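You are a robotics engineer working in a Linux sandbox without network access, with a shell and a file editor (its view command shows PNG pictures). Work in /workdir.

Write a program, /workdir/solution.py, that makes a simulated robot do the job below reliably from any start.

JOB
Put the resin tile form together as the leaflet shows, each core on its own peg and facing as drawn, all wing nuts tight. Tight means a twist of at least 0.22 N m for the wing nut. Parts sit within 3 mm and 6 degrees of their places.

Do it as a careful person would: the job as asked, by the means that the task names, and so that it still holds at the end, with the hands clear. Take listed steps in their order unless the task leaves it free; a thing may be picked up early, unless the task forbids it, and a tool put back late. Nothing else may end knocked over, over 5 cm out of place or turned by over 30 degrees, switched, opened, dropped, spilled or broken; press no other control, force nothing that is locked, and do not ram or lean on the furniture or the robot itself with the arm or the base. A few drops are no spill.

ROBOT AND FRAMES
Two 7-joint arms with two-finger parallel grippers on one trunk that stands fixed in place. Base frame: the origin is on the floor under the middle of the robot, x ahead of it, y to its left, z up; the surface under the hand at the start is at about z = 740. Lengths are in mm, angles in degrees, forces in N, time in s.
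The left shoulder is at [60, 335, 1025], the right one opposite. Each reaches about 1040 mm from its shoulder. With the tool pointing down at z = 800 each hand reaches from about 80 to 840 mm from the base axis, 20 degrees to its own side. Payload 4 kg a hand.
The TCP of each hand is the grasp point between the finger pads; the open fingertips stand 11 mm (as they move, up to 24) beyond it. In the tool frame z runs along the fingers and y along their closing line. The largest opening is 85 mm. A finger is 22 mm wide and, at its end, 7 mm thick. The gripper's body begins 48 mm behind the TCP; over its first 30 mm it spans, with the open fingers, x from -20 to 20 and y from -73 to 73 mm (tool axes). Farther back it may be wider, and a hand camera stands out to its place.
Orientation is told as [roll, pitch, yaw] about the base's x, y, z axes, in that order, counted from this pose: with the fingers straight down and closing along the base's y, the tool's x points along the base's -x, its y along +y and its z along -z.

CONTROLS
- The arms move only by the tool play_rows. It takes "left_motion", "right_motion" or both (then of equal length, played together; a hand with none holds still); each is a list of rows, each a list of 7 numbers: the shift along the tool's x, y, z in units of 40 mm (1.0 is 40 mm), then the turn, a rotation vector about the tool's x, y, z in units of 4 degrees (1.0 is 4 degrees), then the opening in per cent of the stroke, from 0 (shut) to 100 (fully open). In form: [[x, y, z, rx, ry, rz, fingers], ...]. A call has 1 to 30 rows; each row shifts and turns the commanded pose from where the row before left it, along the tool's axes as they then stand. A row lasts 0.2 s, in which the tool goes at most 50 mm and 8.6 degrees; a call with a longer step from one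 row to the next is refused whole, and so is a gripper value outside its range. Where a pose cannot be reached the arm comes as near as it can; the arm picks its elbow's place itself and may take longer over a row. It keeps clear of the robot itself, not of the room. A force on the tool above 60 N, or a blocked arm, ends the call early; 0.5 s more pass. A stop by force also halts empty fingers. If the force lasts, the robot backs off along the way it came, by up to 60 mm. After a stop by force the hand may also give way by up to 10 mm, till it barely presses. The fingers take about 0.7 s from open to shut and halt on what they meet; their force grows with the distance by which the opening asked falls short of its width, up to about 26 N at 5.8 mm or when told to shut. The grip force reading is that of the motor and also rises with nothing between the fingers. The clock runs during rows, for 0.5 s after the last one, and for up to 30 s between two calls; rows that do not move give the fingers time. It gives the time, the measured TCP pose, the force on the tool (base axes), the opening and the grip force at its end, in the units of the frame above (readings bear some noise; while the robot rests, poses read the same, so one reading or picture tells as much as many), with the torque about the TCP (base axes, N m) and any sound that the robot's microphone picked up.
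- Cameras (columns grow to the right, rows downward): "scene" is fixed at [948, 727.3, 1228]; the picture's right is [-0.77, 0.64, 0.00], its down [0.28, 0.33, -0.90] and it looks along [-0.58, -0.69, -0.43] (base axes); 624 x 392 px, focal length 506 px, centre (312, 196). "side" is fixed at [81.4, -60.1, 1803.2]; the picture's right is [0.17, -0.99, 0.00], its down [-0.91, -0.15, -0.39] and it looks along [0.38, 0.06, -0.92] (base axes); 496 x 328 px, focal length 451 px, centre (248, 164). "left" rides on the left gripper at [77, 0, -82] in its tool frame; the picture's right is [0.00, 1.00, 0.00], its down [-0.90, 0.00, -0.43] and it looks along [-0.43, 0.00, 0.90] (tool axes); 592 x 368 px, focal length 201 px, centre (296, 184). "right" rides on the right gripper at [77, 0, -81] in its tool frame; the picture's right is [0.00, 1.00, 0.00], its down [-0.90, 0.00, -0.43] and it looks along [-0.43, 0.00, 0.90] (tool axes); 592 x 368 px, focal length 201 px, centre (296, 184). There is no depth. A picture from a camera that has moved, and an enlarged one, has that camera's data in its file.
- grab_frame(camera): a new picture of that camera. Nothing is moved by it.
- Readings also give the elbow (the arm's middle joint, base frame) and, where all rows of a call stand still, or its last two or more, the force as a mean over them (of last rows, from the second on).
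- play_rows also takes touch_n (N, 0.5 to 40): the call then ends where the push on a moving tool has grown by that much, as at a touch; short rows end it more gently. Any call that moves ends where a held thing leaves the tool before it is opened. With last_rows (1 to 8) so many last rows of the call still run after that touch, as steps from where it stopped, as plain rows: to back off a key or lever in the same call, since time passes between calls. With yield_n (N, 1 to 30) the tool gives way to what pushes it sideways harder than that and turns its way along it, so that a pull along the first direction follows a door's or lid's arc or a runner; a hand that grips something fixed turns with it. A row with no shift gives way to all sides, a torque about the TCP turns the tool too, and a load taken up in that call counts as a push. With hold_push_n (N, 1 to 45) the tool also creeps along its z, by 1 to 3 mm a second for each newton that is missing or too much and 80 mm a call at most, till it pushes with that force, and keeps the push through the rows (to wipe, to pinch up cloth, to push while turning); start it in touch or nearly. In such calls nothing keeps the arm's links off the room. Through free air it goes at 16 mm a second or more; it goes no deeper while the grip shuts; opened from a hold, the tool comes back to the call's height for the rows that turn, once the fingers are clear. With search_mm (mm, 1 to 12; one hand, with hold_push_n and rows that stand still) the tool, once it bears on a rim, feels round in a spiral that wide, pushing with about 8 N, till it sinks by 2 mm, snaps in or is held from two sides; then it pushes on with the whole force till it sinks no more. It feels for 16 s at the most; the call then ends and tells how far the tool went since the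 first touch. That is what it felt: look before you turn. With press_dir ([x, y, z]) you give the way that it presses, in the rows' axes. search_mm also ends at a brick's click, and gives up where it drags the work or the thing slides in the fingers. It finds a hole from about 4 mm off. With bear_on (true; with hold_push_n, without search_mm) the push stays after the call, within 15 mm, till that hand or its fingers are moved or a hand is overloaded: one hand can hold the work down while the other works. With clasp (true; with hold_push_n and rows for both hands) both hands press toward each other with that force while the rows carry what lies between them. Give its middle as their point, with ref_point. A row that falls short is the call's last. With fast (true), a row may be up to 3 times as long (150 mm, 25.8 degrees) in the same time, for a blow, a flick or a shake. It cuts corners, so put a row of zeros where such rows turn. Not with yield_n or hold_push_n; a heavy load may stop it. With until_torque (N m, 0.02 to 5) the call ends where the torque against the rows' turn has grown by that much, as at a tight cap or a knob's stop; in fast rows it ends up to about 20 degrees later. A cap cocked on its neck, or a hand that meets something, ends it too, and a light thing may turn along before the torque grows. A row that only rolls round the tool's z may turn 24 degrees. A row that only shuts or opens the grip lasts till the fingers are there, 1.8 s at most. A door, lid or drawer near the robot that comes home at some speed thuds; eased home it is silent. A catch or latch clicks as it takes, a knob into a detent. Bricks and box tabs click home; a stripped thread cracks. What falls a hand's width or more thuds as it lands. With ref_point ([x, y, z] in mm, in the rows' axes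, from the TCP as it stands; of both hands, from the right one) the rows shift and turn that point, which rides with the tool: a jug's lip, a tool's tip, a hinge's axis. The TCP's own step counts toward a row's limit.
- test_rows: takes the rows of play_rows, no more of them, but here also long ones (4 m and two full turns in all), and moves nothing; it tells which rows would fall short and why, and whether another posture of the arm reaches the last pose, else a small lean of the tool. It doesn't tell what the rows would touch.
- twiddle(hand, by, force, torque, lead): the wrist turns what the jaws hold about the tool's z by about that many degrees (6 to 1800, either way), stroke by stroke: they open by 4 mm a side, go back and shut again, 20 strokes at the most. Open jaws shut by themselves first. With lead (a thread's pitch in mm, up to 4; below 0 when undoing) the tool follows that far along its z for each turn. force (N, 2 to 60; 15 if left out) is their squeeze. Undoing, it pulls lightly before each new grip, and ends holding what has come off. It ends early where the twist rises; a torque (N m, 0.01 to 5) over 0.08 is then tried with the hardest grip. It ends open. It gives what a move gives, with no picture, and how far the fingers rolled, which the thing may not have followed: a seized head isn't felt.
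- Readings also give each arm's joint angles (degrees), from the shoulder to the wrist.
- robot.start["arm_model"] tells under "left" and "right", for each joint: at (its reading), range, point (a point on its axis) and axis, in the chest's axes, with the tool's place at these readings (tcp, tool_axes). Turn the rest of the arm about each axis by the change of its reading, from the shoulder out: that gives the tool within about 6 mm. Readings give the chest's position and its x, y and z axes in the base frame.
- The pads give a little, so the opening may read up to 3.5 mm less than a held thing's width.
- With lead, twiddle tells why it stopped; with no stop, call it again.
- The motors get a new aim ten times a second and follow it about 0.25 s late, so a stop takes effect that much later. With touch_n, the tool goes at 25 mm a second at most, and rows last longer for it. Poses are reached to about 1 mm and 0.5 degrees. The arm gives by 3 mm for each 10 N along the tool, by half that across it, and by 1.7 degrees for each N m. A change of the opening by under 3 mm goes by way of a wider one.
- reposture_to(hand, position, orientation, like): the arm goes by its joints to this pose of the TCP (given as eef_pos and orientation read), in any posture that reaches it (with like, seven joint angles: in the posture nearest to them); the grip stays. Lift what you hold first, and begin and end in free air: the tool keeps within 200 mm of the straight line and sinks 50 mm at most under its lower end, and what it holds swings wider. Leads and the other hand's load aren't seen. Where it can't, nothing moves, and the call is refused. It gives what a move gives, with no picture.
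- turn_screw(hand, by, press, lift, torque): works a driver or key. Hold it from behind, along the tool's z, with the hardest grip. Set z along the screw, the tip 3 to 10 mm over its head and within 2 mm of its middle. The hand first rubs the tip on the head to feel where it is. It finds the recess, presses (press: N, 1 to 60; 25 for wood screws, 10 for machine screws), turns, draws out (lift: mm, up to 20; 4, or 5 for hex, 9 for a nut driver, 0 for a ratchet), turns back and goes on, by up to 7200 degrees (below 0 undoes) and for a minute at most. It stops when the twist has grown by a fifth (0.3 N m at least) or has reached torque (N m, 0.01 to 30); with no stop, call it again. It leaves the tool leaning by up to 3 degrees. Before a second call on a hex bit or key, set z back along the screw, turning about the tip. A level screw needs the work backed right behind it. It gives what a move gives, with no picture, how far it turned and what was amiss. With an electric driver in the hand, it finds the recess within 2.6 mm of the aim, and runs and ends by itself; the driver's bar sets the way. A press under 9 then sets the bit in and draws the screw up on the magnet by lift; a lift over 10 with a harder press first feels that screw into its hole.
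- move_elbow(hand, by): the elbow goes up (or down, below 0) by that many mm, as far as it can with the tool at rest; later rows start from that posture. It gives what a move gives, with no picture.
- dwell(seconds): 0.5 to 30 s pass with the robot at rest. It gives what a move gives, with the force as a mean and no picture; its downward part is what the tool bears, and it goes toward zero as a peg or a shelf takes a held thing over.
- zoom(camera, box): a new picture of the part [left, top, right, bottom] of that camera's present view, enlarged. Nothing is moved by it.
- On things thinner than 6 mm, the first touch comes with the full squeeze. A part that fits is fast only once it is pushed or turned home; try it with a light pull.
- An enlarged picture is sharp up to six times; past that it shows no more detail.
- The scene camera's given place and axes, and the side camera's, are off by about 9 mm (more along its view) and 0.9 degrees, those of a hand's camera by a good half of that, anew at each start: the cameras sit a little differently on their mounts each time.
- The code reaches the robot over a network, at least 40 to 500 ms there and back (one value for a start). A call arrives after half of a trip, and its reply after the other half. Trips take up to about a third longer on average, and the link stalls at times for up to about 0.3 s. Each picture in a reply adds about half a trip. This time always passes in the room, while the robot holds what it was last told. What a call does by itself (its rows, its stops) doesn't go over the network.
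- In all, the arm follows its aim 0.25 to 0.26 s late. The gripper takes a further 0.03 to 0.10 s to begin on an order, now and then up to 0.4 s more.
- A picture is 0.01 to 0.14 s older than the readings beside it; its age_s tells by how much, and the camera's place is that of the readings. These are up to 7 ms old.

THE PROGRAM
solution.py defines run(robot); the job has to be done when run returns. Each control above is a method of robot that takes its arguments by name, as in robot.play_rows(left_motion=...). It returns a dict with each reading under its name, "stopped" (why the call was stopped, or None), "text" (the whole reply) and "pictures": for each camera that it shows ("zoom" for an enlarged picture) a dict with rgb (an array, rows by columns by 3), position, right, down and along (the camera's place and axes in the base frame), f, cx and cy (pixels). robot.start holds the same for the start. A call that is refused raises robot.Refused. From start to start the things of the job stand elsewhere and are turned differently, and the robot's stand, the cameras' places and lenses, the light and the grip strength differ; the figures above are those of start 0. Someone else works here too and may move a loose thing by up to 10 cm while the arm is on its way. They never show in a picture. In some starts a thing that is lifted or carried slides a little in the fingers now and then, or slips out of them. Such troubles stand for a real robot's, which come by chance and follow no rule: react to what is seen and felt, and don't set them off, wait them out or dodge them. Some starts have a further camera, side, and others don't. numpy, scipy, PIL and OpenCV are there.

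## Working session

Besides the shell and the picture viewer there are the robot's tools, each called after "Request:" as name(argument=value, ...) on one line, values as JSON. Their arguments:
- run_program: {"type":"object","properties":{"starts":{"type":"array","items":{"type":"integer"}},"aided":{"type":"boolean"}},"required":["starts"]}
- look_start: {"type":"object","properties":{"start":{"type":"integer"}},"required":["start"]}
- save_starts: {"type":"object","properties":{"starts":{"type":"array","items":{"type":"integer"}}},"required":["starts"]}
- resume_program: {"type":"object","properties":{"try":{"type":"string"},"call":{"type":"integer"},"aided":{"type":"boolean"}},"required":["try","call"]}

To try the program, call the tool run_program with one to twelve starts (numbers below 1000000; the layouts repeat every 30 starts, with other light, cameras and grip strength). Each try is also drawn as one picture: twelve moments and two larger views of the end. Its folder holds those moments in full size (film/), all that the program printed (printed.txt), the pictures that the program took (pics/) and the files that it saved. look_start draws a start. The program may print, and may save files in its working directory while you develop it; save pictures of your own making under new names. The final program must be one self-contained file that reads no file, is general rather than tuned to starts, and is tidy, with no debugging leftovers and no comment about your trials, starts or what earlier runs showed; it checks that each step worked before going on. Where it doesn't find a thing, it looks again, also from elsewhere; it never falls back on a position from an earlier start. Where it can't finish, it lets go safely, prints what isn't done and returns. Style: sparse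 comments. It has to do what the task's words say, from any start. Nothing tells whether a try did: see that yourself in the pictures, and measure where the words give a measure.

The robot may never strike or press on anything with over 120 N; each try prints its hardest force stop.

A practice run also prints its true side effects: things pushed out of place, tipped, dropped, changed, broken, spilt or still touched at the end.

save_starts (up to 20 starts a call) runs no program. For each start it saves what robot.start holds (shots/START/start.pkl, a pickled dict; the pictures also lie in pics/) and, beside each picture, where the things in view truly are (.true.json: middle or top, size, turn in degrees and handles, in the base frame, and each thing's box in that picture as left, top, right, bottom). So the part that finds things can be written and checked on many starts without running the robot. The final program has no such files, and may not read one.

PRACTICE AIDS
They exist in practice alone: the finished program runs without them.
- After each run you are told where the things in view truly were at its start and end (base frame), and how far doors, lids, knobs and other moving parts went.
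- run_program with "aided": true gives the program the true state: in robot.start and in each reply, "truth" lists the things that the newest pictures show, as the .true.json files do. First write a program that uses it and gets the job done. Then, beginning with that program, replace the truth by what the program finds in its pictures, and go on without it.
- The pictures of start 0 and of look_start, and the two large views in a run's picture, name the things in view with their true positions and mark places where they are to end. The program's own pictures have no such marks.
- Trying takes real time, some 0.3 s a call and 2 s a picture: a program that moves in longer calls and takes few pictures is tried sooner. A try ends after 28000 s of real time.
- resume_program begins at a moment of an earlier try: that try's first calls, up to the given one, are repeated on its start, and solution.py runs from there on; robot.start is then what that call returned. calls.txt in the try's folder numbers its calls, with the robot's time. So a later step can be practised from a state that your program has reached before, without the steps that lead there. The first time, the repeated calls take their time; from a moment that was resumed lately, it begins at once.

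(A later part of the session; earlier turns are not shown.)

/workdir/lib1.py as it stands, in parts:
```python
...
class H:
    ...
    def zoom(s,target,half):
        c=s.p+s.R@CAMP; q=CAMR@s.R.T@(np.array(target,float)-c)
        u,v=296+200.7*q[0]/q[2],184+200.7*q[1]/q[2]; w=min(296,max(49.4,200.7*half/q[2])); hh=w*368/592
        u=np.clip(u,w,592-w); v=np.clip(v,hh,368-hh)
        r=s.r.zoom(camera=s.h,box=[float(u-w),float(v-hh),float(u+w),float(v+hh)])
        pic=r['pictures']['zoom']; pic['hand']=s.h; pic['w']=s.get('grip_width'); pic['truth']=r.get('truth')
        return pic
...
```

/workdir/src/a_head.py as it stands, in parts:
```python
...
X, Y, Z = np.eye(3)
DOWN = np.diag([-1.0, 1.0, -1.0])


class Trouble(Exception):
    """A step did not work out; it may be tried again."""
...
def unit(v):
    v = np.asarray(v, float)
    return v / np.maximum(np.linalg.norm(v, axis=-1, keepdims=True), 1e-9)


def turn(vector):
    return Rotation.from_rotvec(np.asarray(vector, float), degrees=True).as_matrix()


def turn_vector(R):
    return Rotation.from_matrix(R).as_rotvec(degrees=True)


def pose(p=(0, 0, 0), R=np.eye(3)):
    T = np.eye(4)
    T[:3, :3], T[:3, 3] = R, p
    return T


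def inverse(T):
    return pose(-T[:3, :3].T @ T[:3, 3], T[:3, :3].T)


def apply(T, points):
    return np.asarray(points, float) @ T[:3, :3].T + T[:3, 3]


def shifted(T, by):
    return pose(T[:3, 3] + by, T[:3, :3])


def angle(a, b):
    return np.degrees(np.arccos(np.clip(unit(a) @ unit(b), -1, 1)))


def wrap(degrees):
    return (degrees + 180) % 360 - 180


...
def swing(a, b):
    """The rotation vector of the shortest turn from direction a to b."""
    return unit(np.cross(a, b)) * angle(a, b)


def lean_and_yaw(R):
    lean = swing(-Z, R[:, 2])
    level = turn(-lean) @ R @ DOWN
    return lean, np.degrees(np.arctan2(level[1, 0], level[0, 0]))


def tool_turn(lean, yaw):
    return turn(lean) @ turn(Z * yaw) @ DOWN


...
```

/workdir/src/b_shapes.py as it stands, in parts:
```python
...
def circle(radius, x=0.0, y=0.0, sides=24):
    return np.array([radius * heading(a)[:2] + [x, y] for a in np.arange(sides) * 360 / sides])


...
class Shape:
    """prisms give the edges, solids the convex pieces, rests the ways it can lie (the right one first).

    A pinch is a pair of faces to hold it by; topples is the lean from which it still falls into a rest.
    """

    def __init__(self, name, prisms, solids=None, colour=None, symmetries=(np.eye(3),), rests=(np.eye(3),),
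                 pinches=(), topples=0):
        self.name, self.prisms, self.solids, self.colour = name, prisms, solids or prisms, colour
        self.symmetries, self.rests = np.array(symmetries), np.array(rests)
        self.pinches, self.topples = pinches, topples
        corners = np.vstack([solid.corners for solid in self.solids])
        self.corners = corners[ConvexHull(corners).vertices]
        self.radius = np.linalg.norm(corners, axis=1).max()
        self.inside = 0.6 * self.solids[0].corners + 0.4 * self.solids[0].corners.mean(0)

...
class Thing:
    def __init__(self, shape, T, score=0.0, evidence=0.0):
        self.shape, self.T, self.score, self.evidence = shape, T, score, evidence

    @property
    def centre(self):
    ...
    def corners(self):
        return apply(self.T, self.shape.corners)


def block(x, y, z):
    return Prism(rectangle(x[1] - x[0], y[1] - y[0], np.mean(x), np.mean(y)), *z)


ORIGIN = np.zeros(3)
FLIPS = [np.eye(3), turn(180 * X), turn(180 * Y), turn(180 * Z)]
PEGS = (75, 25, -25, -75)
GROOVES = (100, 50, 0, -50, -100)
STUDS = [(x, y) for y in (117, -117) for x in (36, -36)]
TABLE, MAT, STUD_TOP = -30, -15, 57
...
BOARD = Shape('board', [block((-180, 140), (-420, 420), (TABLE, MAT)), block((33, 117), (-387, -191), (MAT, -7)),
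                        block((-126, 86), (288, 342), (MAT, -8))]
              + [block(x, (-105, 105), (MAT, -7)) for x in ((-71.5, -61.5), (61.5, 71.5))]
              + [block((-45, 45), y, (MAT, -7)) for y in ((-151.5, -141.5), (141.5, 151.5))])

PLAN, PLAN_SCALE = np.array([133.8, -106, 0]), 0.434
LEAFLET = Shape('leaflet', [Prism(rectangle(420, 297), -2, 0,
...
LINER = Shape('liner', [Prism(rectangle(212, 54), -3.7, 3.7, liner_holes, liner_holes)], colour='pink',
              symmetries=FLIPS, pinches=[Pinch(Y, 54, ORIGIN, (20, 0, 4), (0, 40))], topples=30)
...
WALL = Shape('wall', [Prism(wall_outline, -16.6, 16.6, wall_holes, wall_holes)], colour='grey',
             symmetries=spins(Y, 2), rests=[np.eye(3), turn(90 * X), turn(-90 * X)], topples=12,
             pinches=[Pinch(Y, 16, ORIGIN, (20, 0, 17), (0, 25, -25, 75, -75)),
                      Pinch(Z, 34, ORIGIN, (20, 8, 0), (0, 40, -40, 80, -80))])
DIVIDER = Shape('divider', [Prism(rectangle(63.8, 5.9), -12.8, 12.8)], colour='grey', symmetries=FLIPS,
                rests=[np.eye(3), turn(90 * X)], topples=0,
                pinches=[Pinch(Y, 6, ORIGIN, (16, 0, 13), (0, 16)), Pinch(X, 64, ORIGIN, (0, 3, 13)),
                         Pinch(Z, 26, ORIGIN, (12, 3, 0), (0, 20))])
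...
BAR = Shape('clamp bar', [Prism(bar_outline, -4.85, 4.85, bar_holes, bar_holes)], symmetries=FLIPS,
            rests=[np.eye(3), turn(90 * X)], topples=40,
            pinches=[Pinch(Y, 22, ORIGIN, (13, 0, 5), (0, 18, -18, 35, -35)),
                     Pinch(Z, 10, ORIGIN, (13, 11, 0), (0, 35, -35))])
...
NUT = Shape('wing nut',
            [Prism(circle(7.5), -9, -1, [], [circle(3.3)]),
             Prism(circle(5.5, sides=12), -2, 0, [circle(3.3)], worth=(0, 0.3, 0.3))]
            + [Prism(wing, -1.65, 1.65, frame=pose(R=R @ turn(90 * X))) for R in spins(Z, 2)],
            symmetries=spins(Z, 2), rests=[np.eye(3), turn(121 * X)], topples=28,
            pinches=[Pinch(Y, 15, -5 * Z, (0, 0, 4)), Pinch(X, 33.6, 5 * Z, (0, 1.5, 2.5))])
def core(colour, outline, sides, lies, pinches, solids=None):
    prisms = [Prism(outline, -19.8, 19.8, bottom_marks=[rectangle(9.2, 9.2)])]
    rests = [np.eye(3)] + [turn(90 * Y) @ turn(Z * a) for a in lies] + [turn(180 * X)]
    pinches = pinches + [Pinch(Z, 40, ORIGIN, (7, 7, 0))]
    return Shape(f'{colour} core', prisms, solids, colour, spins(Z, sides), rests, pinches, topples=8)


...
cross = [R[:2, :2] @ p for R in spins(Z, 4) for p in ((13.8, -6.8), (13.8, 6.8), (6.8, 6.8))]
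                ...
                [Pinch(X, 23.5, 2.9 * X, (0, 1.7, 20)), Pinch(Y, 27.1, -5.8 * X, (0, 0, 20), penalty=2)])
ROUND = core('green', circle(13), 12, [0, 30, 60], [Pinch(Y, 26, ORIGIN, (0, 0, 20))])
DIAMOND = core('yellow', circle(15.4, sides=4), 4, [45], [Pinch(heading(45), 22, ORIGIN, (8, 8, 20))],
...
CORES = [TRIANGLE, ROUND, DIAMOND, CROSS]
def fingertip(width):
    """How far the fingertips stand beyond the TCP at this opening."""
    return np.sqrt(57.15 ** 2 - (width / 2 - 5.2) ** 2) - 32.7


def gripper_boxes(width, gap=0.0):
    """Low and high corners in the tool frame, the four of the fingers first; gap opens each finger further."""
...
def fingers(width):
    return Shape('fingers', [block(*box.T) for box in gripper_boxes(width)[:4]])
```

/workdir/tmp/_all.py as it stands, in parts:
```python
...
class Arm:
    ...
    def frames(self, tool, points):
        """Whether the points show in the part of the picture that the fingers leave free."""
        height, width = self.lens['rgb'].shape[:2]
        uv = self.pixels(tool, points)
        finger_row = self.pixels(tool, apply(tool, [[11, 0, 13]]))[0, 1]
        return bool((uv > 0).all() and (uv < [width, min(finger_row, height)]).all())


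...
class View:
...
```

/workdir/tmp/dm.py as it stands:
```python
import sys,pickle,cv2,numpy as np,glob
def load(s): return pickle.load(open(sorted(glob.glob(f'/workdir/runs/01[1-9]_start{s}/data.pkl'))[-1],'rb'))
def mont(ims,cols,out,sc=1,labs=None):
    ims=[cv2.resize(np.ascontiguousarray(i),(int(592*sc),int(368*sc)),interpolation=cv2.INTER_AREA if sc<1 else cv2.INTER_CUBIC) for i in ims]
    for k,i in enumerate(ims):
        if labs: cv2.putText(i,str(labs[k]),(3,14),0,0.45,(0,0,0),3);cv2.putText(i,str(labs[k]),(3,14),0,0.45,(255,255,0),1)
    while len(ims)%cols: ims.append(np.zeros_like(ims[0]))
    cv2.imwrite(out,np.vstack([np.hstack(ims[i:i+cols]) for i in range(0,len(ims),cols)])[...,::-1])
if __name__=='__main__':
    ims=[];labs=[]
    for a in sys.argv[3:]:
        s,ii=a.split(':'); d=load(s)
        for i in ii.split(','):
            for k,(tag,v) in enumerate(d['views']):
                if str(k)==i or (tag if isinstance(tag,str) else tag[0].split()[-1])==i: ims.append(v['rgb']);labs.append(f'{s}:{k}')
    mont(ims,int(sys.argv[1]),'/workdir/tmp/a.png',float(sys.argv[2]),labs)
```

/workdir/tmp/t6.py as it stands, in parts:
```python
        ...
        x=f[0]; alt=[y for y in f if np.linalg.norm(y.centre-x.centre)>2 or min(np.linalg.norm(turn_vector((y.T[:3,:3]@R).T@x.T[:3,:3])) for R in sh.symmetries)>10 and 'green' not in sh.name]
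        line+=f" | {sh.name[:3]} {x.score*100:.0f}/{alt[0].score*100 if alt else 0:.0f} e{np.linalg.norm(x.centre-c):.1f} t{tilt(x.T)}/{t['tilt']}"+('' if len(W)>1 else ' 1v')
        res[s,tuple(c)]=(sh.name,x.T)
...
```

```bash
cd /workdir && python3 - <<'E'
s=open('src/a_head.py').read()
s=s.replace('''def turn(vector):
    return Rotation.from_rotvec(np.asarray(vector, float), degrees=True).as_matrix()
''','''def turn(vector):
    vector = np.array(vector, float)
    return Rotation.from_rotvec(vector.reshape(-1, 3), degrees=True).as_matrix().reshape(*vector.shape, 3)
''')
a=s.index("def pose("); b=s.index("def apply(")
s=s[:a]+'''def pose(p=(0, 0, 0), R=np.eye(3)):
    T = np.zeros((*np.broadcast_shapes(np.shape(p)[:-1], np.shape(R)[:-2]), 4, 4))
    T[..., :3, :3], T[..., :3, 3], T[..., 3, 3] = R, p, 1
    return T


'''+s[b:]
s=s.replace("DOWN = np.diag([-1.0, 1.0, -1.0])\n","ORIGIN = np.zeros(3)\nDOWN = np.diag([-1.0, 1.0, -1.0])\ninverse = np.linalg.inv\n")
s=s.replace("return pose(T[:3, 3] + by, T[:3, :3])","return pose(T[..., :3, 3] + by, T[..., :3, :3])")
s=s.replace("np.clip(unit(a) @ unit(b), -1, 1)","np.clip((unit(a) * unit(b)).sum(-1), -1, 1)")
s=s.replace('''def wrap(''','''def apart(A, B):
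    """The distance and the angle between poses."""
    cosine = ((A[..., :3, :3] * B[..., :3, :3]).sum((-1, -2)) - 1) / 2
    return np.linalg.norm(A[..., :3, 3] - B[..., :3, 3], axis=-1), np.degrees(np.arccos(np.clip(cosine, -1, 1)))


def wrap(''')
s=s.replace("unit(np.cross(a, b)) * angle(a, b)","unit(np.cross(a, b)) * angle(a, b)[..., None]")
s=s.replace("turn(Z * yaw) @ DOWN","turn(np.multiply.outer(yaw, Z)) @ DOWN")
open('src/a_head.py','w').write(s)
s=open('src/b_shapes.py').read()
s=s.replace("ORIGIN = np.zeros(3)\n","")
s=s.replace("pinches=(), topples=0):","pinches=(), topples=0, keys=1):").replace("self.pinches, self.topples = pinches, topples","self.pinches, self.topples, self.keys = pinches, topples, keys")
s=s.replace("""    A pinch is a pair of faces to hold it by; topples is the lean from which it still falls into a rest.
""","""    A pinch is a pair of faces to hold it by; topples is the lean from which it still falls into a rest.
    keys counts the turns that look alike although the hidden square socket differs.
""")
s=s.replace("rests, pinches, topples=8)","rests, pinches, 8, sides // np.gcd(sides, 4))")
s=s.replace("circle(13), 12, [0, 30, 60]","circle(13), 24, [0, 30, 60]")
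s=s.replace("        self.radius = np.linalg.norm(corners, axis=1).max()\n","        self.radius, self.bounds = np.linalg.norm(corners, axis=1).max(), np.array([corners.min(0), corners.max(0)])\n")
s=s.replace("        self.shape, self.T, self.score, self.evidence = shape, T, score, evidence\n","        self.shape, self.T, self.score, self.evidence = shape, T, score, evidence\n        self.tried, self.moves = set(), 0\n")
s=s.replace("PLAN, PLAN_SCALE","TABLETOP = Shape('table', [block((-900, 900), (-1500, 1500), (TABLE - 200, TABLE))])\n\nPLAN, PLAN_SCALE",1)
open('src/b_shapes.py','w').write(s)
E
cat > src/c_arm.py <<'E'

# ---------------------------------------------------------------- arms

def camera_pose(picture):
    u, _, v = np.linalg.svd(np.array([picture['right'], picture['down'], picture['along']]).T)
    return pose(picture['position'], u @ v)


class Arm:
    def __init__(self, robot, name):
        self.robot, self.name, self.reading = robot, name, robot.start
        self.side = 1 if name == 'left' else -1
        self.aim, self.opening = self.tool, 85.0
        self.held = self.grasp = None
        model = robot.start['arm_model'][name]
        joints = np.array(model['point']) + robot.start['chest position']
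        self.shoulder = joints[1]
        self.upper = np.linalg.norm(joints[3] - joints[1])
        self.fore = np.linalg.norm(joints[5] - joints[3])
        self.hand = np.linalg.norm(np.array(model['tcp']) - model['point'][5])
        self.lens = robot.start['pictures'][name]
        self.mount = inverse(self.tool) @ camera_pose(self.lens)
        self.mount_error = np.eye(4)
        self.home = pose([380, self.side * 480, 1030], tool_turn(ORIGIN, self.side * 90))

    def read(self, key):
        return np.array(self.reading[f'{self.name}_{key}'], float)

    @property
    def tool(self):
        R = Rotation.from_euler('xyz', self.read('orientation'), degrees=True).as_matrix()
        return pose(self.read('eef_pos'), R @ DOWN)

    @property
    def width(self):
        return float(self.read('grip_width'))

    @property
    def twist(self):
        return self.side * self.read('joint angles')[6]

    def posture(self, tools):
        """Wrist place, spare reach, wrist bend and wrist twist at tool poses, with the elbow up and out."""
        x, y, z, p = np.moveaxis(tools[..., :3, :], -1, 0)
        wrist = p - self.hand * z
        length, e = np.linalg.norm(wrist - self.shoulder, axis=-1), unit(wrist - self.shoulder)
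        spare = np.minimum(self.upper + self.fore - length, length - 270)
        d = np.minimum(length, self.upper + self.fore - 0.1)[..., None]
        along = (self.upper ** 2 - self.fore ** 2 + d ** 2) / (2 * d)
        up = unit(Z - e * e[..., 2:])
        up = unit(up - 0.47 * self.side * np.cross(e, up))
        forearm = e * (d - along) - up * np.sqrt(np.maximum(self.upper ** 2 - along ** 2, 0))
        return wrist, spare, angle(forearm, z), np.degrees(np.arctan2(-(forearm * y).sum(-1), (forearm * x).sum(-1)))

    def strain(self, tools):
        """A cost for nearness to the arm's limits; infinite out of reach."""
        wrist, spare, bend, twist = self.posture(tools)
        reached = ((spare > 5) & (bend > 22) & (bend < 113) & (np.abs(twist) < 160)
                   & ((wrist[..., 0] > 240) | (wrist[..., 2] > 1010)) & (self.side * wrist[..., 1] > -240))
        cost = sum(np.maximum(excess, 0) / 15 for excess in (30 - spare, np.abs(twist) - 135, 40 - bend, bend - 103))
        return np.where(reached, cost, np.inf)

    def route(self, goals, step, spin):
        """Poses from the present aim through the goals, turning the way that keeps the wrist in its range."""
        poses, twist = [self.aim], self.twist
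        for goal in goals:
            (lean0, yaw0), (lean1, yaw1) = lean_and_yaw(poses[-1][:3, :3]), lean_and_yaw(goal[:3, :3])
            yaw = wrap(yaw1 - yaw0)
            if apart(poses[-1], goal)[1] > 10:
                wanted = twist - self.posture(goal)[3]
                yaw = wanted + wrap(yaw - wanted)
            twist -= yaw
            start, shift = poses[-1][:3, 3], goal[:3, 3] - poses[-1][:3, 3]
            count = int(max(np.linalg.norm(shift) / step, (abs(yaw) + np.linalg.norm(lean1 - lean0)) / spin)) + 1
            poses += [pose(start + s * shift, tool_turn(lean0 + s * (lean1 - lean0), yaw0 + s * yaw))
                      for s in np.arange(1, count + 1) / count]
        return np.array(poses)

    def row(self, shift=ORIGIN, spin=ORIGIN):
        return [float(v) for v in (*shift / 40, *spin / 4, min(self.opening / 0.85, 100))]

    def rows(self, poses):
        return [self.row(T[:3, 3], turn_vector(T[:3, :3])) for T in inverse(poses[:-1]) @ poses[1:]]

    def play(self, rows, **options):
        """Returns whether a touch, a twist or a search cut the rows short; any other stop is trouble."""
        for first in range(0, len(rows), 30):
            batch = rows[first:first + 30]
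            self.reading = self.robot.play_rows(**{f'{self.name}_motion': batch}, **options)
            for row in np.array(batch):
                self.aim = self.aim @ pose(40 * row[:3], turn(4 * row[3:6]))
            stopped = self.reading['stopped']
            if stopped or 'hold_push_n' in options or 'commanded pose is now' in self.reading['text']:
                self.aim = self.tool
            if stopped and ('left the tool' in stopped or not {'touch_n', 'until_torque', 'hold_push_n'} & set(options)):
                raise Trouble(stopped)
            if stopped:
                return True
        return False

    def can_follow(self, goals):
        for step, spin in ((100, 20), (200, 40), (400, 80), (800, 160)):
            rows = self.rows(self.route(goals, step, spin))
            if len(rows) <= 30:
                break
        try:
            return 'every row is in reach' in self.robot.test_rows(**{f'{self.name}_motion': rows})['text']
        except self.robot.Refused:
            return False

    def go(self, *goals, step=40, settle=1, **options):
        rows = self.rows(self.route(goals, step, 17 if options.get('fast') else 8))
        return self.play(rows + [self.row()] * settle, **options)

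    def feel(self, goal, force):
        """Goes towards the goal; returns whether something was touched on the way."""
        return self.go(goal, step=5, settle=0, touch_n=force)

    def grip(self, opening):
        self.opening = opening
        self.play([self.row()])

    def pixels(self, tools, points):
        to_camera = inverse(tools @ self.mount @ self.mount_error)[..., None, :3, :]
        q = (to_camera[..., :3] @ points[..., None])[..., 0] + to_camera[..., 3]
        return q[..., :2] / np.maximum(q[..., 2:], 1) * self.lens['f'] + [self.lens['cx'], self.lens['cy']]

    def framing(self, tools, points):
        """A cost for how small the points show; infinite if they are cut off or lie behind the fingers."""
        size = np.array(self.lens['rgb'].shape[1::-1])
        finger_row = self.pixels(np.eye(4), np.array([[11.0, 0, 13]]))[0, 1]
        uv = self.pixels(tools, points)
        free = ((uv > 0) & (uv < [size[0], min(finger_row, size[1])])).all((-1, -2))
        span = np.ptp(uv, axis=-2) / size
        return np.where(free, np.log(span.max(-1) / span.min(-1)), np.inf)

    def picture(self, points):
        """An enlarged picture that takes in the points."""
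        size = np.array(self.lens['rgb'].shape[1::-1])
        uv = np.clip(self.pixels(self.tool, points), 0, size)
        half = size / 2 * np.clip((np.ptp(uv, axis=0) / size).max(), 1 / 6, 1)
        middle = np.clip((uv.min(0) + uv.max(0)) / 2, half, size - half)
        box = [float(v) for v in (*(middle - half), *(middle + half))]
        return View(self.robot.zoom(camera=self.name, box=box)['pictures']['zoom'], self)

E
cat > src/e_planner.py <<'E'

# ---------------------------------------------------------------- planning

GAP = 2.5
Plan = collections.namedtuple('Plan', 'cost arm grasp width target choice', defaults=(None,) * 5)
NO_PLAN = Plan(np.inf)


class Obstacles:
    def __init__(self, solids):
        self.frames, self.halves = (np.array(column) for column in zip(*solids))

    @classmethod
    def of(cls, things):
        return cls([(thing.T @ solid.box, solid.half) for thing in things for solid in thing.shape.solids])

    def clearance(self, frames, boxes, cap):
        """For each frame, the least gap between the obstacles and boxes that ride in it."""
        boxes, gaps = np.broadcast_to(boxes, (len(frames), *boxes.shape[-3:])), np.full(len(frames), float(cap))
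        for first in range(0, len(frames), 400):
            local = inverse(frames[first:first + 400])[:, None] @ self.frames
            middle, half = boxes[first:first + 400].mean(2), np.ptp(boxes[first:first + 400], axis=2) / 2
            spread = np.einsum('hmij,mj->hmi', np.abs(local[..., :3, :3]), self.halves)
            offset = local[:, :, None, :3, 3] - middle[:, None]
            rough = (np.abs(offset) - spread[:, :, None] - half[:, None]).max(-1)
            h, m, b = np.nonzero(rough < cap)
            R = local[h, m, :3, :3]
            own = R.transpose(0, 2, 1)
            axes = np.concatenate([own] + [unit(np.cross(axis, own)) for axis in (X, Y, Z)], 1)
            gap = (np.abs(axes @ offset[h, m, b, :, None]) - np.abs(axes) @ half[h, b, :, None]
                   - np.abs(axes @ R) @ self.halves[m, :, None])[..., 0]
            np.minimum.at(gaps, first + h, np.maximum(rough[h, m, b], gap.max(1)))
        return gaps

    def gripper_clearance(self, tools, widths, gap=GAP, cap=3):
        kinds, kind = np.unique(np.broadcast_to(widths, len(tools)), return_inverse=True)
        boxes = np.array([gripper_boxes(width, gap) for width in kinds]).reshape(-1, 9, 2, 3)
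        return self.clearance(tools, boxes[kind], cap)

    def room(self, shape, poses):
        """How much free space there is around a shape that lies at these poses."""
        level = pose(poses[:, :3, 3], turn(swing(poses[:, :3, :3] @ poses[0, 2, :3], Z)) @ poses[:, :3, :3])
        sideways = 1 - np.abs(poses[0, 2, :3]).round()
        room = np.zeros(len(poses))
        for margin in (1, 6, 12, 20, 30, 45, 65):
            box = shape.bounds + np.outer([-1, 1], (margin + 3) * sideways - 3)
            room[self.clearance(level, box[None], 1) > 0] = margin
        return room


@functools.lru_cache
def grasps(shape):
    """Tool poses in the shape's frame, the widths held, and a cost for how insecure each is."""
    found = []
    for pinch in shape.pinches:
        steps = [np.linspace(-h, h, 2 * int(np.ceil(h / 2)) + 1) for h in pinch.half]
        patch = np.array(list(itertools.product(*steps)))
        first = X if abs(pinch.axis @ Z) > 0.9 else Z
        for pitch, side in itertools.product(range(0, 360, 10), (1, -1)):
            z, y = turn(pinch.axis * pitch) @ first, side * pinch.axis
            R = np.column_stack([np.cross(y, z), y, z])
            for aside, depth in itertools.product((0, 4, -4, 8, -8), (3.5, 5, 6.5, 8, 10, 12, 16, 21)):
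                q = (patch @ R)[:, ::2] - [aside, 0]
                q = q[np.abs(q[:, 0]) < 10.5]
                if not len(q):
                    continue
                tip = q[:, 1].min() + depth
                q = q[q[:, 1] < tip]
                bite = np.minimum(tip - q[:, 1], 11 - np.abs(q[:, 0])).max()
                cost = pinch.penalty + 6 / bite + 4 / np.sqrt(1 + q.var(0).sum()) + abs(aside) / 10
                for offset in pinch.offsets:
                    p = pinch.middle + offset * X + R @ [aside, 0, tip - fingertip(pinch.width)]
                    found.append((pose(p, R), pinch.width, cost + abs(offset) * shape.radius / 5000))
    poses, widths, costs = (np.array(column) for column in zip(*found))
    body = np.array([gripper_boxes(width)[4:] for width in widths])
    clear = Obstacles.of([Thing(shape, np.eye(4))]).clearance(poses, body, 4) >= 4
    return poses[clear], widths[clear], costs[clear]


def rests_of(shape):
    """Every rotation at which the shape lies still, one for each upward direction, and how far from right it is."""
    rests = (shape.rests[:, None] @ shape.symmetries).reshape(-1, 3, 3)
    rests = rests[np.unique(rests[:, 2].round(2) + 0.0, axis=0, return_index=True)[1]]
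    return rests, angle(rests[:, None, 2], shape.symmetries[:, 2]).min(1)


def nearest_rest(shape, T):
    """The pose turned into the nearest rest, and how far from right that rest is."""
    rests, wrong = rests_of(shape)
    k = angle(rests[:, 2], T[2, :3]).argmin()
    return pose(T[:3, 3], turn(swing(T[:3, :3] @ rests[k, 2], Z)) @ T[:3, :3]), wrong[k]


def tilt_cost(tools, limit=62):
    tilt = angle(tools[..., :3, 2], -Z)
    return np.where(tilt > limit, np.inf, (tilt / 30) ** 2)


class Planner:
    """Chooses how to take one thing and where to bring it."""

    def __init__(self, thing, others, board, arms, shunned):
        self.thing, self.shape, self.board, self.arms, self.shunned = thing, thing.shape, board, arms, shunned
        self.obstacles = Obstacles.of(others)

    def snugness(self, tools, widths):
        gap = self.obstacles.gripper_clearance(tools, widths)
        cost = np.where(gap < 0.6, np.inf, 0.5 * (3 - gap))
        for tool in self.shunned:
            distance, turned = apart(tools, tool)
            cost += 3 * ((distance < 15) & (turned < 25))
        return cost

    def picks(self, arm):
        """The grasps that can take the thing where it lies, the best first."""
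        poses, widths, costs = grasps(self.shape)
        twins = pose(R=self.shape.symmetries[::1 + len(self.shape.symmetries) // 20])
        poses = (twins[:, None] @ poses).reshape(-1, 4, 4)
        widths, costs = np.tile(widths, len(twins)), np.tile(costs, len(twins))
        tools = self.thing.T @ poses
        costs = costs + tilt_cost(tools) + arm.strain(tools)
        open_ = np.flatnonzero(np.isfinite(costs))
        costs[open_] += self.snugness(tools[open_], widths[open_])
        order = np.argsort(costs)[:np.isfinite(costs).sum()]
        return poses[order], widths[order], costs[order]

    def best(self, arm, picks, targets, bound=np.inf):
        """The cheapest pair of a grasp and a target; targets gives poses and their costs for some grasps."""
        plan = Plan(bound)
        for first in range(0, len(picks[0]), 60):
            poses, widths, costs = (column[first:first + 60] for column in picks)
            if costs[0] >= plan.cost:
                break
            places, extra = targets(poses)
            costs = costs[:, None] + extra
            i, k = np.nonzero(costs < plan.cost)
            tools = places[i, k] @ poses[i]
            costs = costs[i, k] + arm.strain(tools)
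            order = np.argsort(costs)[:min(800, (costs < plan.cost).sum())]
            if len(order):
                costs = costs[order] + self.snugness(tools[order], widths[i[order]])
                i, k = i[order[costs.argmin()]], k[order[costs.argmin()]]
                if costs.min() < plan.cost:
                    plan = Plan(costs.min(), arm, poses[i], widths[i], places[i, k], k)
        return plan if plan.arm else NO_PLAN

    def goal_targets(self, goals):
        limit = 4 if self.shape is NUT else 36

        def targets(poses):
            places = np.broadcast_to(goals, (len(poses), *goals.shape))
            return places, 2 * tilt_cost(places @ poses[:, None], limit)
        return targets

    @functools.cached_property
    def spots(self):
        """Free places on the mat that both hands reach: poses without their height, and costs."""
        grid = np.array(list(itertools.product(range(-140, 120, 20), range(-260, 261, 20), [MAT])), float)
        points = apply(self.board, grid)
        hovering = pose(points[:, None] + 30 * Z, tool_turn(ORIGIN, np.arange(0, 360, 45)))
        reach = sum(np.minimum(arm.strain(hovering).min(1), 3) for arm in self.arms)
        found = []
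        for yaw in range(0, 360, 30):
            R = self.board[:3, :3] @ turn(yaw * Z)
            poses = pose(points - self.shape.bounds[0, 2] * Z, R)
            footprint = grid[:, None] + self.shape.corners @ turn(yaw * Z).T
            on_mat = ((footprint[..., :2] > BOARD.bounds[0, :2] + 20) & (footprint[..., :2] < BOARD.bounds[1, :2] - 20))
            room = self.obstacles.room(self.shape, poses) * on_mat.all((1, 2))
            costs = np.where(room < 12, np.inf, reach + 40 / np.maximum(room, 1) + np.abs(grid[:, 1]) / 300)
            for _ in range(3):
                k = costs.argmin()
                found.append((pose(points[k], R), costs[k]))
                costs[np.linalg.norm(points - points[k], axis=1) < 90] = np.inf
        return (np.array(column) for column in zip(*found))

    def rest_targets(self):
        """Targets on the mat; those that leave the thing nearer to the right way up cost less."""
        spots, spot_costs = self.spots = tuple(self.spots)
        rests, wrong = rests_of(self.shape)
        ways = np.array(list(itertools.product((0, 0.5, 1), (0.5, 4))))
        leans, drops = ways[:, 0] * self.shape.topples, ways[:, 1]

        def targets(poses):
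            axes = np.einsum('rij,nj->nri', rests, poses[:, :3, 2])
            tilts = angle(axes, -Z)
            ranks = wrong + tilts / 3 + 1000 * (tilts > 60 + self.shape.topples)
            r = ranks.argmin(1)
            back = unit(np.cross(axes[np.arange(len(r)), r], -Z))
            R = turn(back[:, None] * leans[:, None]) @ rests[r, None]
            places = pose((drops - (R[..., 2, :] @ self.shape.corners.T).min(-1))[..., None] * Z, R)
            costs = wrong[r, None] / 6 + tilt_cost(places @ poses[:, None]) + 1.5 * ways[:, 0] ** 2 + drops / 3
            return ((spots[:, None] @ places[:, None]).reshape(len(r), -1, 4, 4),
                    (spot_costs[:, None] + costs[:, None]).reshape(len(r), -1))
        return targets

    def plan(self, goals):
        """Straight to a goal if that goes well, else to a better place on the mat."""
        picks = {arm: self.picks(arm) for arm in self.arms}
        direct = min((self.best(arm, picks[arm], self.goal_targets(goals)) for arm in self.arms), key=lambda p: p.cost)
        detour = 4 + 3 * self.thing.moves
        if direct.cost < 4 + detour:
            return direct
        relay = min((self.best(arm, picks[arm], self.rest_targets(), direct.cost - detour) for arm in self.arms),
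                    key=lambda p: p.cost)
        return relay._replace(choice=None) if relay.arm else direct

E
cat > tmp/t9.py <<'E'
import os; os.environ['MODS']='a_head b_shapes c_arm d_vision e_planner'
exec(open('/workdir/tmp/dev.py').read())
for sh in (LINER,WALL,DIVIDER,BAR,NUT,*CORES):
    t=time.time(); print(sh.name,len(grasps(sh)[0]),round(grasps(sh)[2].min(),2),round(time.time()-t,1),sh.keys,rests_of(sh)[1].round())
E
python3 tmp/t9.py; sed -i 's/        line+=f" | {sh.name\[:3\]}/        line+=f" | {sh.name[:3]}/' tmp/t6.py; python3 tmp/t6.py all | cut -c1-420
```

```text
liner 3600 1.07 1.0 1 [0. 0.]
wall 16968 0.98 4.1 1 [90.  0.  0. 90.]
divider 13340 0.99 2.8 1 [90.  0.  0. 90.]
clamp bar 17188 1.01 3.3 1 [90.  0.  0. 90.]
wing nut 5660 1.88 1.3 1 [121.   0. 121.]
red core 8446 1.05 2.2 3 [ 90.  90. 180.   0.  90.]
green core 5696 1.08 1.5 6 [ 90.  90.  90.  90.  90.  90.  90.  90.  90.  90.  90.  90. 180.   0.  90.  90.  90.  90.  90.  90.  90.  90.  90.  90.  90.  90.]
yellow core 5760 1.04 1.9 1 [ 90.  90. 180.   0.  90.  90.]
blue core 8544 1.05 2.2 1 [ 90.  90.  90.  90. 180.   0.  90.  90.  90.  90.]
0  | lin 79/64 e0.9 t0/0 | wal 89/75 e0.9 t0/0 | cla 87/58 e1.3 t24/25 | wal 92/78 e1.0 t0/0 | cla 82/48 e0.8 t180/0 | div 94/79 e1.3 t1/0 | red 95/69 e3.8 t0/0 | gre 87/51 e0.7 t0/0 | yel 92/58 e0.8 t0/0 | blu 89/62 e1.1 t0/0 | win 81/58 e1.2 t0/0 | win 80/41 e1.6 t121/121 1.4
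1  | lin 79/36 e1.1 t0/0 | wal 84/71 e1.1 t1/0 | cla 92/53 e0.8 t0/0 | wal 88/74 e1.2 t0/0 | cla 77/52 e0.7 t0/0 | div 91/77 e0.9 t2/0 | red 92/61 e3.1 t0/0 | gre 91/0 e1.4 t0/0 | yel 86/55 e1.4 t0/0 | blu 90/65 e1.1 t0/0 | win 73/60 e1.1 t0/0 | win 81/59 e1.0 t0/0 1.6
2  | lin 71/59 e1.4 t0/0 | wal 84/70 e1.6 t0/0 | cla 91/62 e1.6 t17/17 | wal 85/70 e1.6 t0/0 | cla 83/51 e1.2 t1/0 | div 90/72 e0.9 t3/0 | red 92/61 e3.5 t1/0 | gre 76/53 e0.7 t0/0 | yel 92/61 e0.6 t0/0 | blu 85/62 e1.0 t0/0 | win 79/43 e0.8 t121/121 | win 72/53 e0.9 t0/0 1.0
4  | lin 79/54 e1.4 t0/0 | wal 88/73 e1.2 t0/0 | cla 87/65 e0.9 t10/10 | wal 84/71 e1.8 t0/0 | cla 87/59 e1.1 t0/0 | div 96/78 e1.0 t2/0 | red 93/62 e2.8 t0/0 | gre 91/62 e0.7 t90/90 | yel 85/56 e1.2 t0/0 | blu 92/67 e1.3 t0/0 | win 79/59 e1.4 t1/0 | win 78/73 e1.4 t1/0 0.9
8  | lin 72/49 e1.3 t0/0 | wal 88/74 e1.5 t0/0 | cla 68/49 e1.3 t0/0 | wal 88/75 e1.4 t0/0 | cla 83/52 e1.4 t0/0 | div 92/71 e1.5 t3/0 | red 95/0 e3.9 t0/0 | gre 87/61 e0.9 t0/0 | yel 78/51 e1.1 t0/0 | blu 88/63 e1.2 t0/0 | win 59/40 e1.5 t124/121 | win 77/56 e1.4 t1/0 1.0
10  | lin 81/42 e1.6 t0/0 | wal 88/75 e1.2 t0/0 | cla 92/61 e1.2 t13/13 | wal 74/65 e1.3 t1/0 | cla 94/54 e1.1 t11/11 | div 91/76 e0.8 t3/0 | red 90/60 e3.2 t0/0 | gre 77/0 e1.5 t0/0 | yel 69/46 e1.3 t0/0 | blu 92/92 e0.9 t90/90 | win 83/58 e0.9 t121/121 | win 79/60 e1.2 t0/0 1.2
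11  | lin 74/60 e0.8 t0/0 | wal 91/75 e0.9 t0/0 | cla 82/62 e1.1 t11/11 | wal 82/80 e1.3 t89/90 1v | cla 88/53 e1.4 t0/0 | div 93/60 e1.5 t2/0 | red 65/38 e2.9 t2/0 | gre 87/40 e1.0 t0/0 | yel 79/70 e1.5 t90/90 | blu 90/90 e1.3 t90/90 | win 78/57 e1.3 t0/0 | win 75/50 e1.4 t0/0 0.9
12  | lin 80/61 e1.3 t0/0 | wal 93/78 e1.8 t120/59 1v | cla 76/52 e1.2 t1/0 | wal 93/79 e2.2 t0/0 | cla 84/54 e1.2 t0/0 | div 87/54 e1.5 t2/0 | red 89/58 e3.5 t1/0 | gre 66/0 e0.9 t0/0 | yel 97/69 e0.9 t0/0 | blu 91/64 e1.0 t0/0 | win 82/71 e1.2 t0/0 | win 80/58 e0.9 t0/0 0.9
14  | lin 74/64 e1.3 t0/0 | wal 94/80 e1.0 t0/0 | cla 88/53 e1.0 t0/0 | wal 71/66 e1.1 t0/0 | cla 96/57 e1.2 t1/180 1v | div 83/0 e1.5 t4/0 | red 89/56 e4.3 t1/0 | gre 85/56 e1.2 t0/0 | yel 91/82 e0.9 t90/90 | blu 89/64 e1.2 t0/0 | win 85/62 e1.4 t1/0 | win 84/59 e1.2 t0/0 1.5
15  | lin 79/63 e0.5 t0/0 | wal 93/79 e0.7 t0/0 | cla 83/52 e0.8 t0/0 | wal 82/68 e0.7 t0/0 | cla 81/55 e1.4 t48/48 | div 95/64 e1.1 t1/0 | red 92/83 e4.1 t90/90 | gre 75/43 e0.4 t0/0 | yel 95/62 e0.9 t0/0 | blu 89/64 e0.8 t0/0 | win 77/65 e1.1 t0/0 | win 78/65 e0.4 t1/0 1.0
17  | lin 80/39 e1.9 t0/0 | wal 88/74 e2.0 t0/0 | cla 87/57 e1.3 t29/31 | wal 92/78 e2.0 t0/0 | cla 73/50 e1.8 t0/0 | div 89/82 e1.5 t3/0 | red 76/50 e2.8 t1/0 | gre 93/0 e1.9 t0/0 | yel 79/53 e1.4 t0/0 | blu 88/88 e0.8 t90/90 | win 76/55 e0.9 t0/0 | win 80/62 e2.0 t1/0 1.0
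19  | lin 77/47 e1.0 t0/0 | wal 85/72 e1.2 t0/0 | cla 92/58 e0.6 t21/22 | wal 94/79 e0.9 t0/0 | cla 87/62 e0.7 t19/19 | div 92/81 e1.1 t2/0 | red 96/96 e2.5 t90/90 | gre 97/0 e0.6 t0/0 | yel 94/63 e0.5 t0/0 | blu 93/68 e0.8 t0/0 | win 81/59 e1.2 t0/0 | win 80/52 e0.7 t0/0 0.9
29  | lin 71/61 e2.1 t0/0 | wal 88/70 e2.1 t1/0 | cla 94/50 e2.2 t0/0 | wal 76/62 e1.7 t0/0 | cla 88/60 e1.3 t22/24 | div 94/80 e1.2 t2/0 | red 89/57 e3.5 t0/0 | gre 78/31 e1.6 t0/0 | yel 93/62 e1.5 t0/0 | blu 90/65 e1.5 t0/0 | win 75/66 e1.3 t0/0 | win 78/62 e1.3 t0/0 0.9
```

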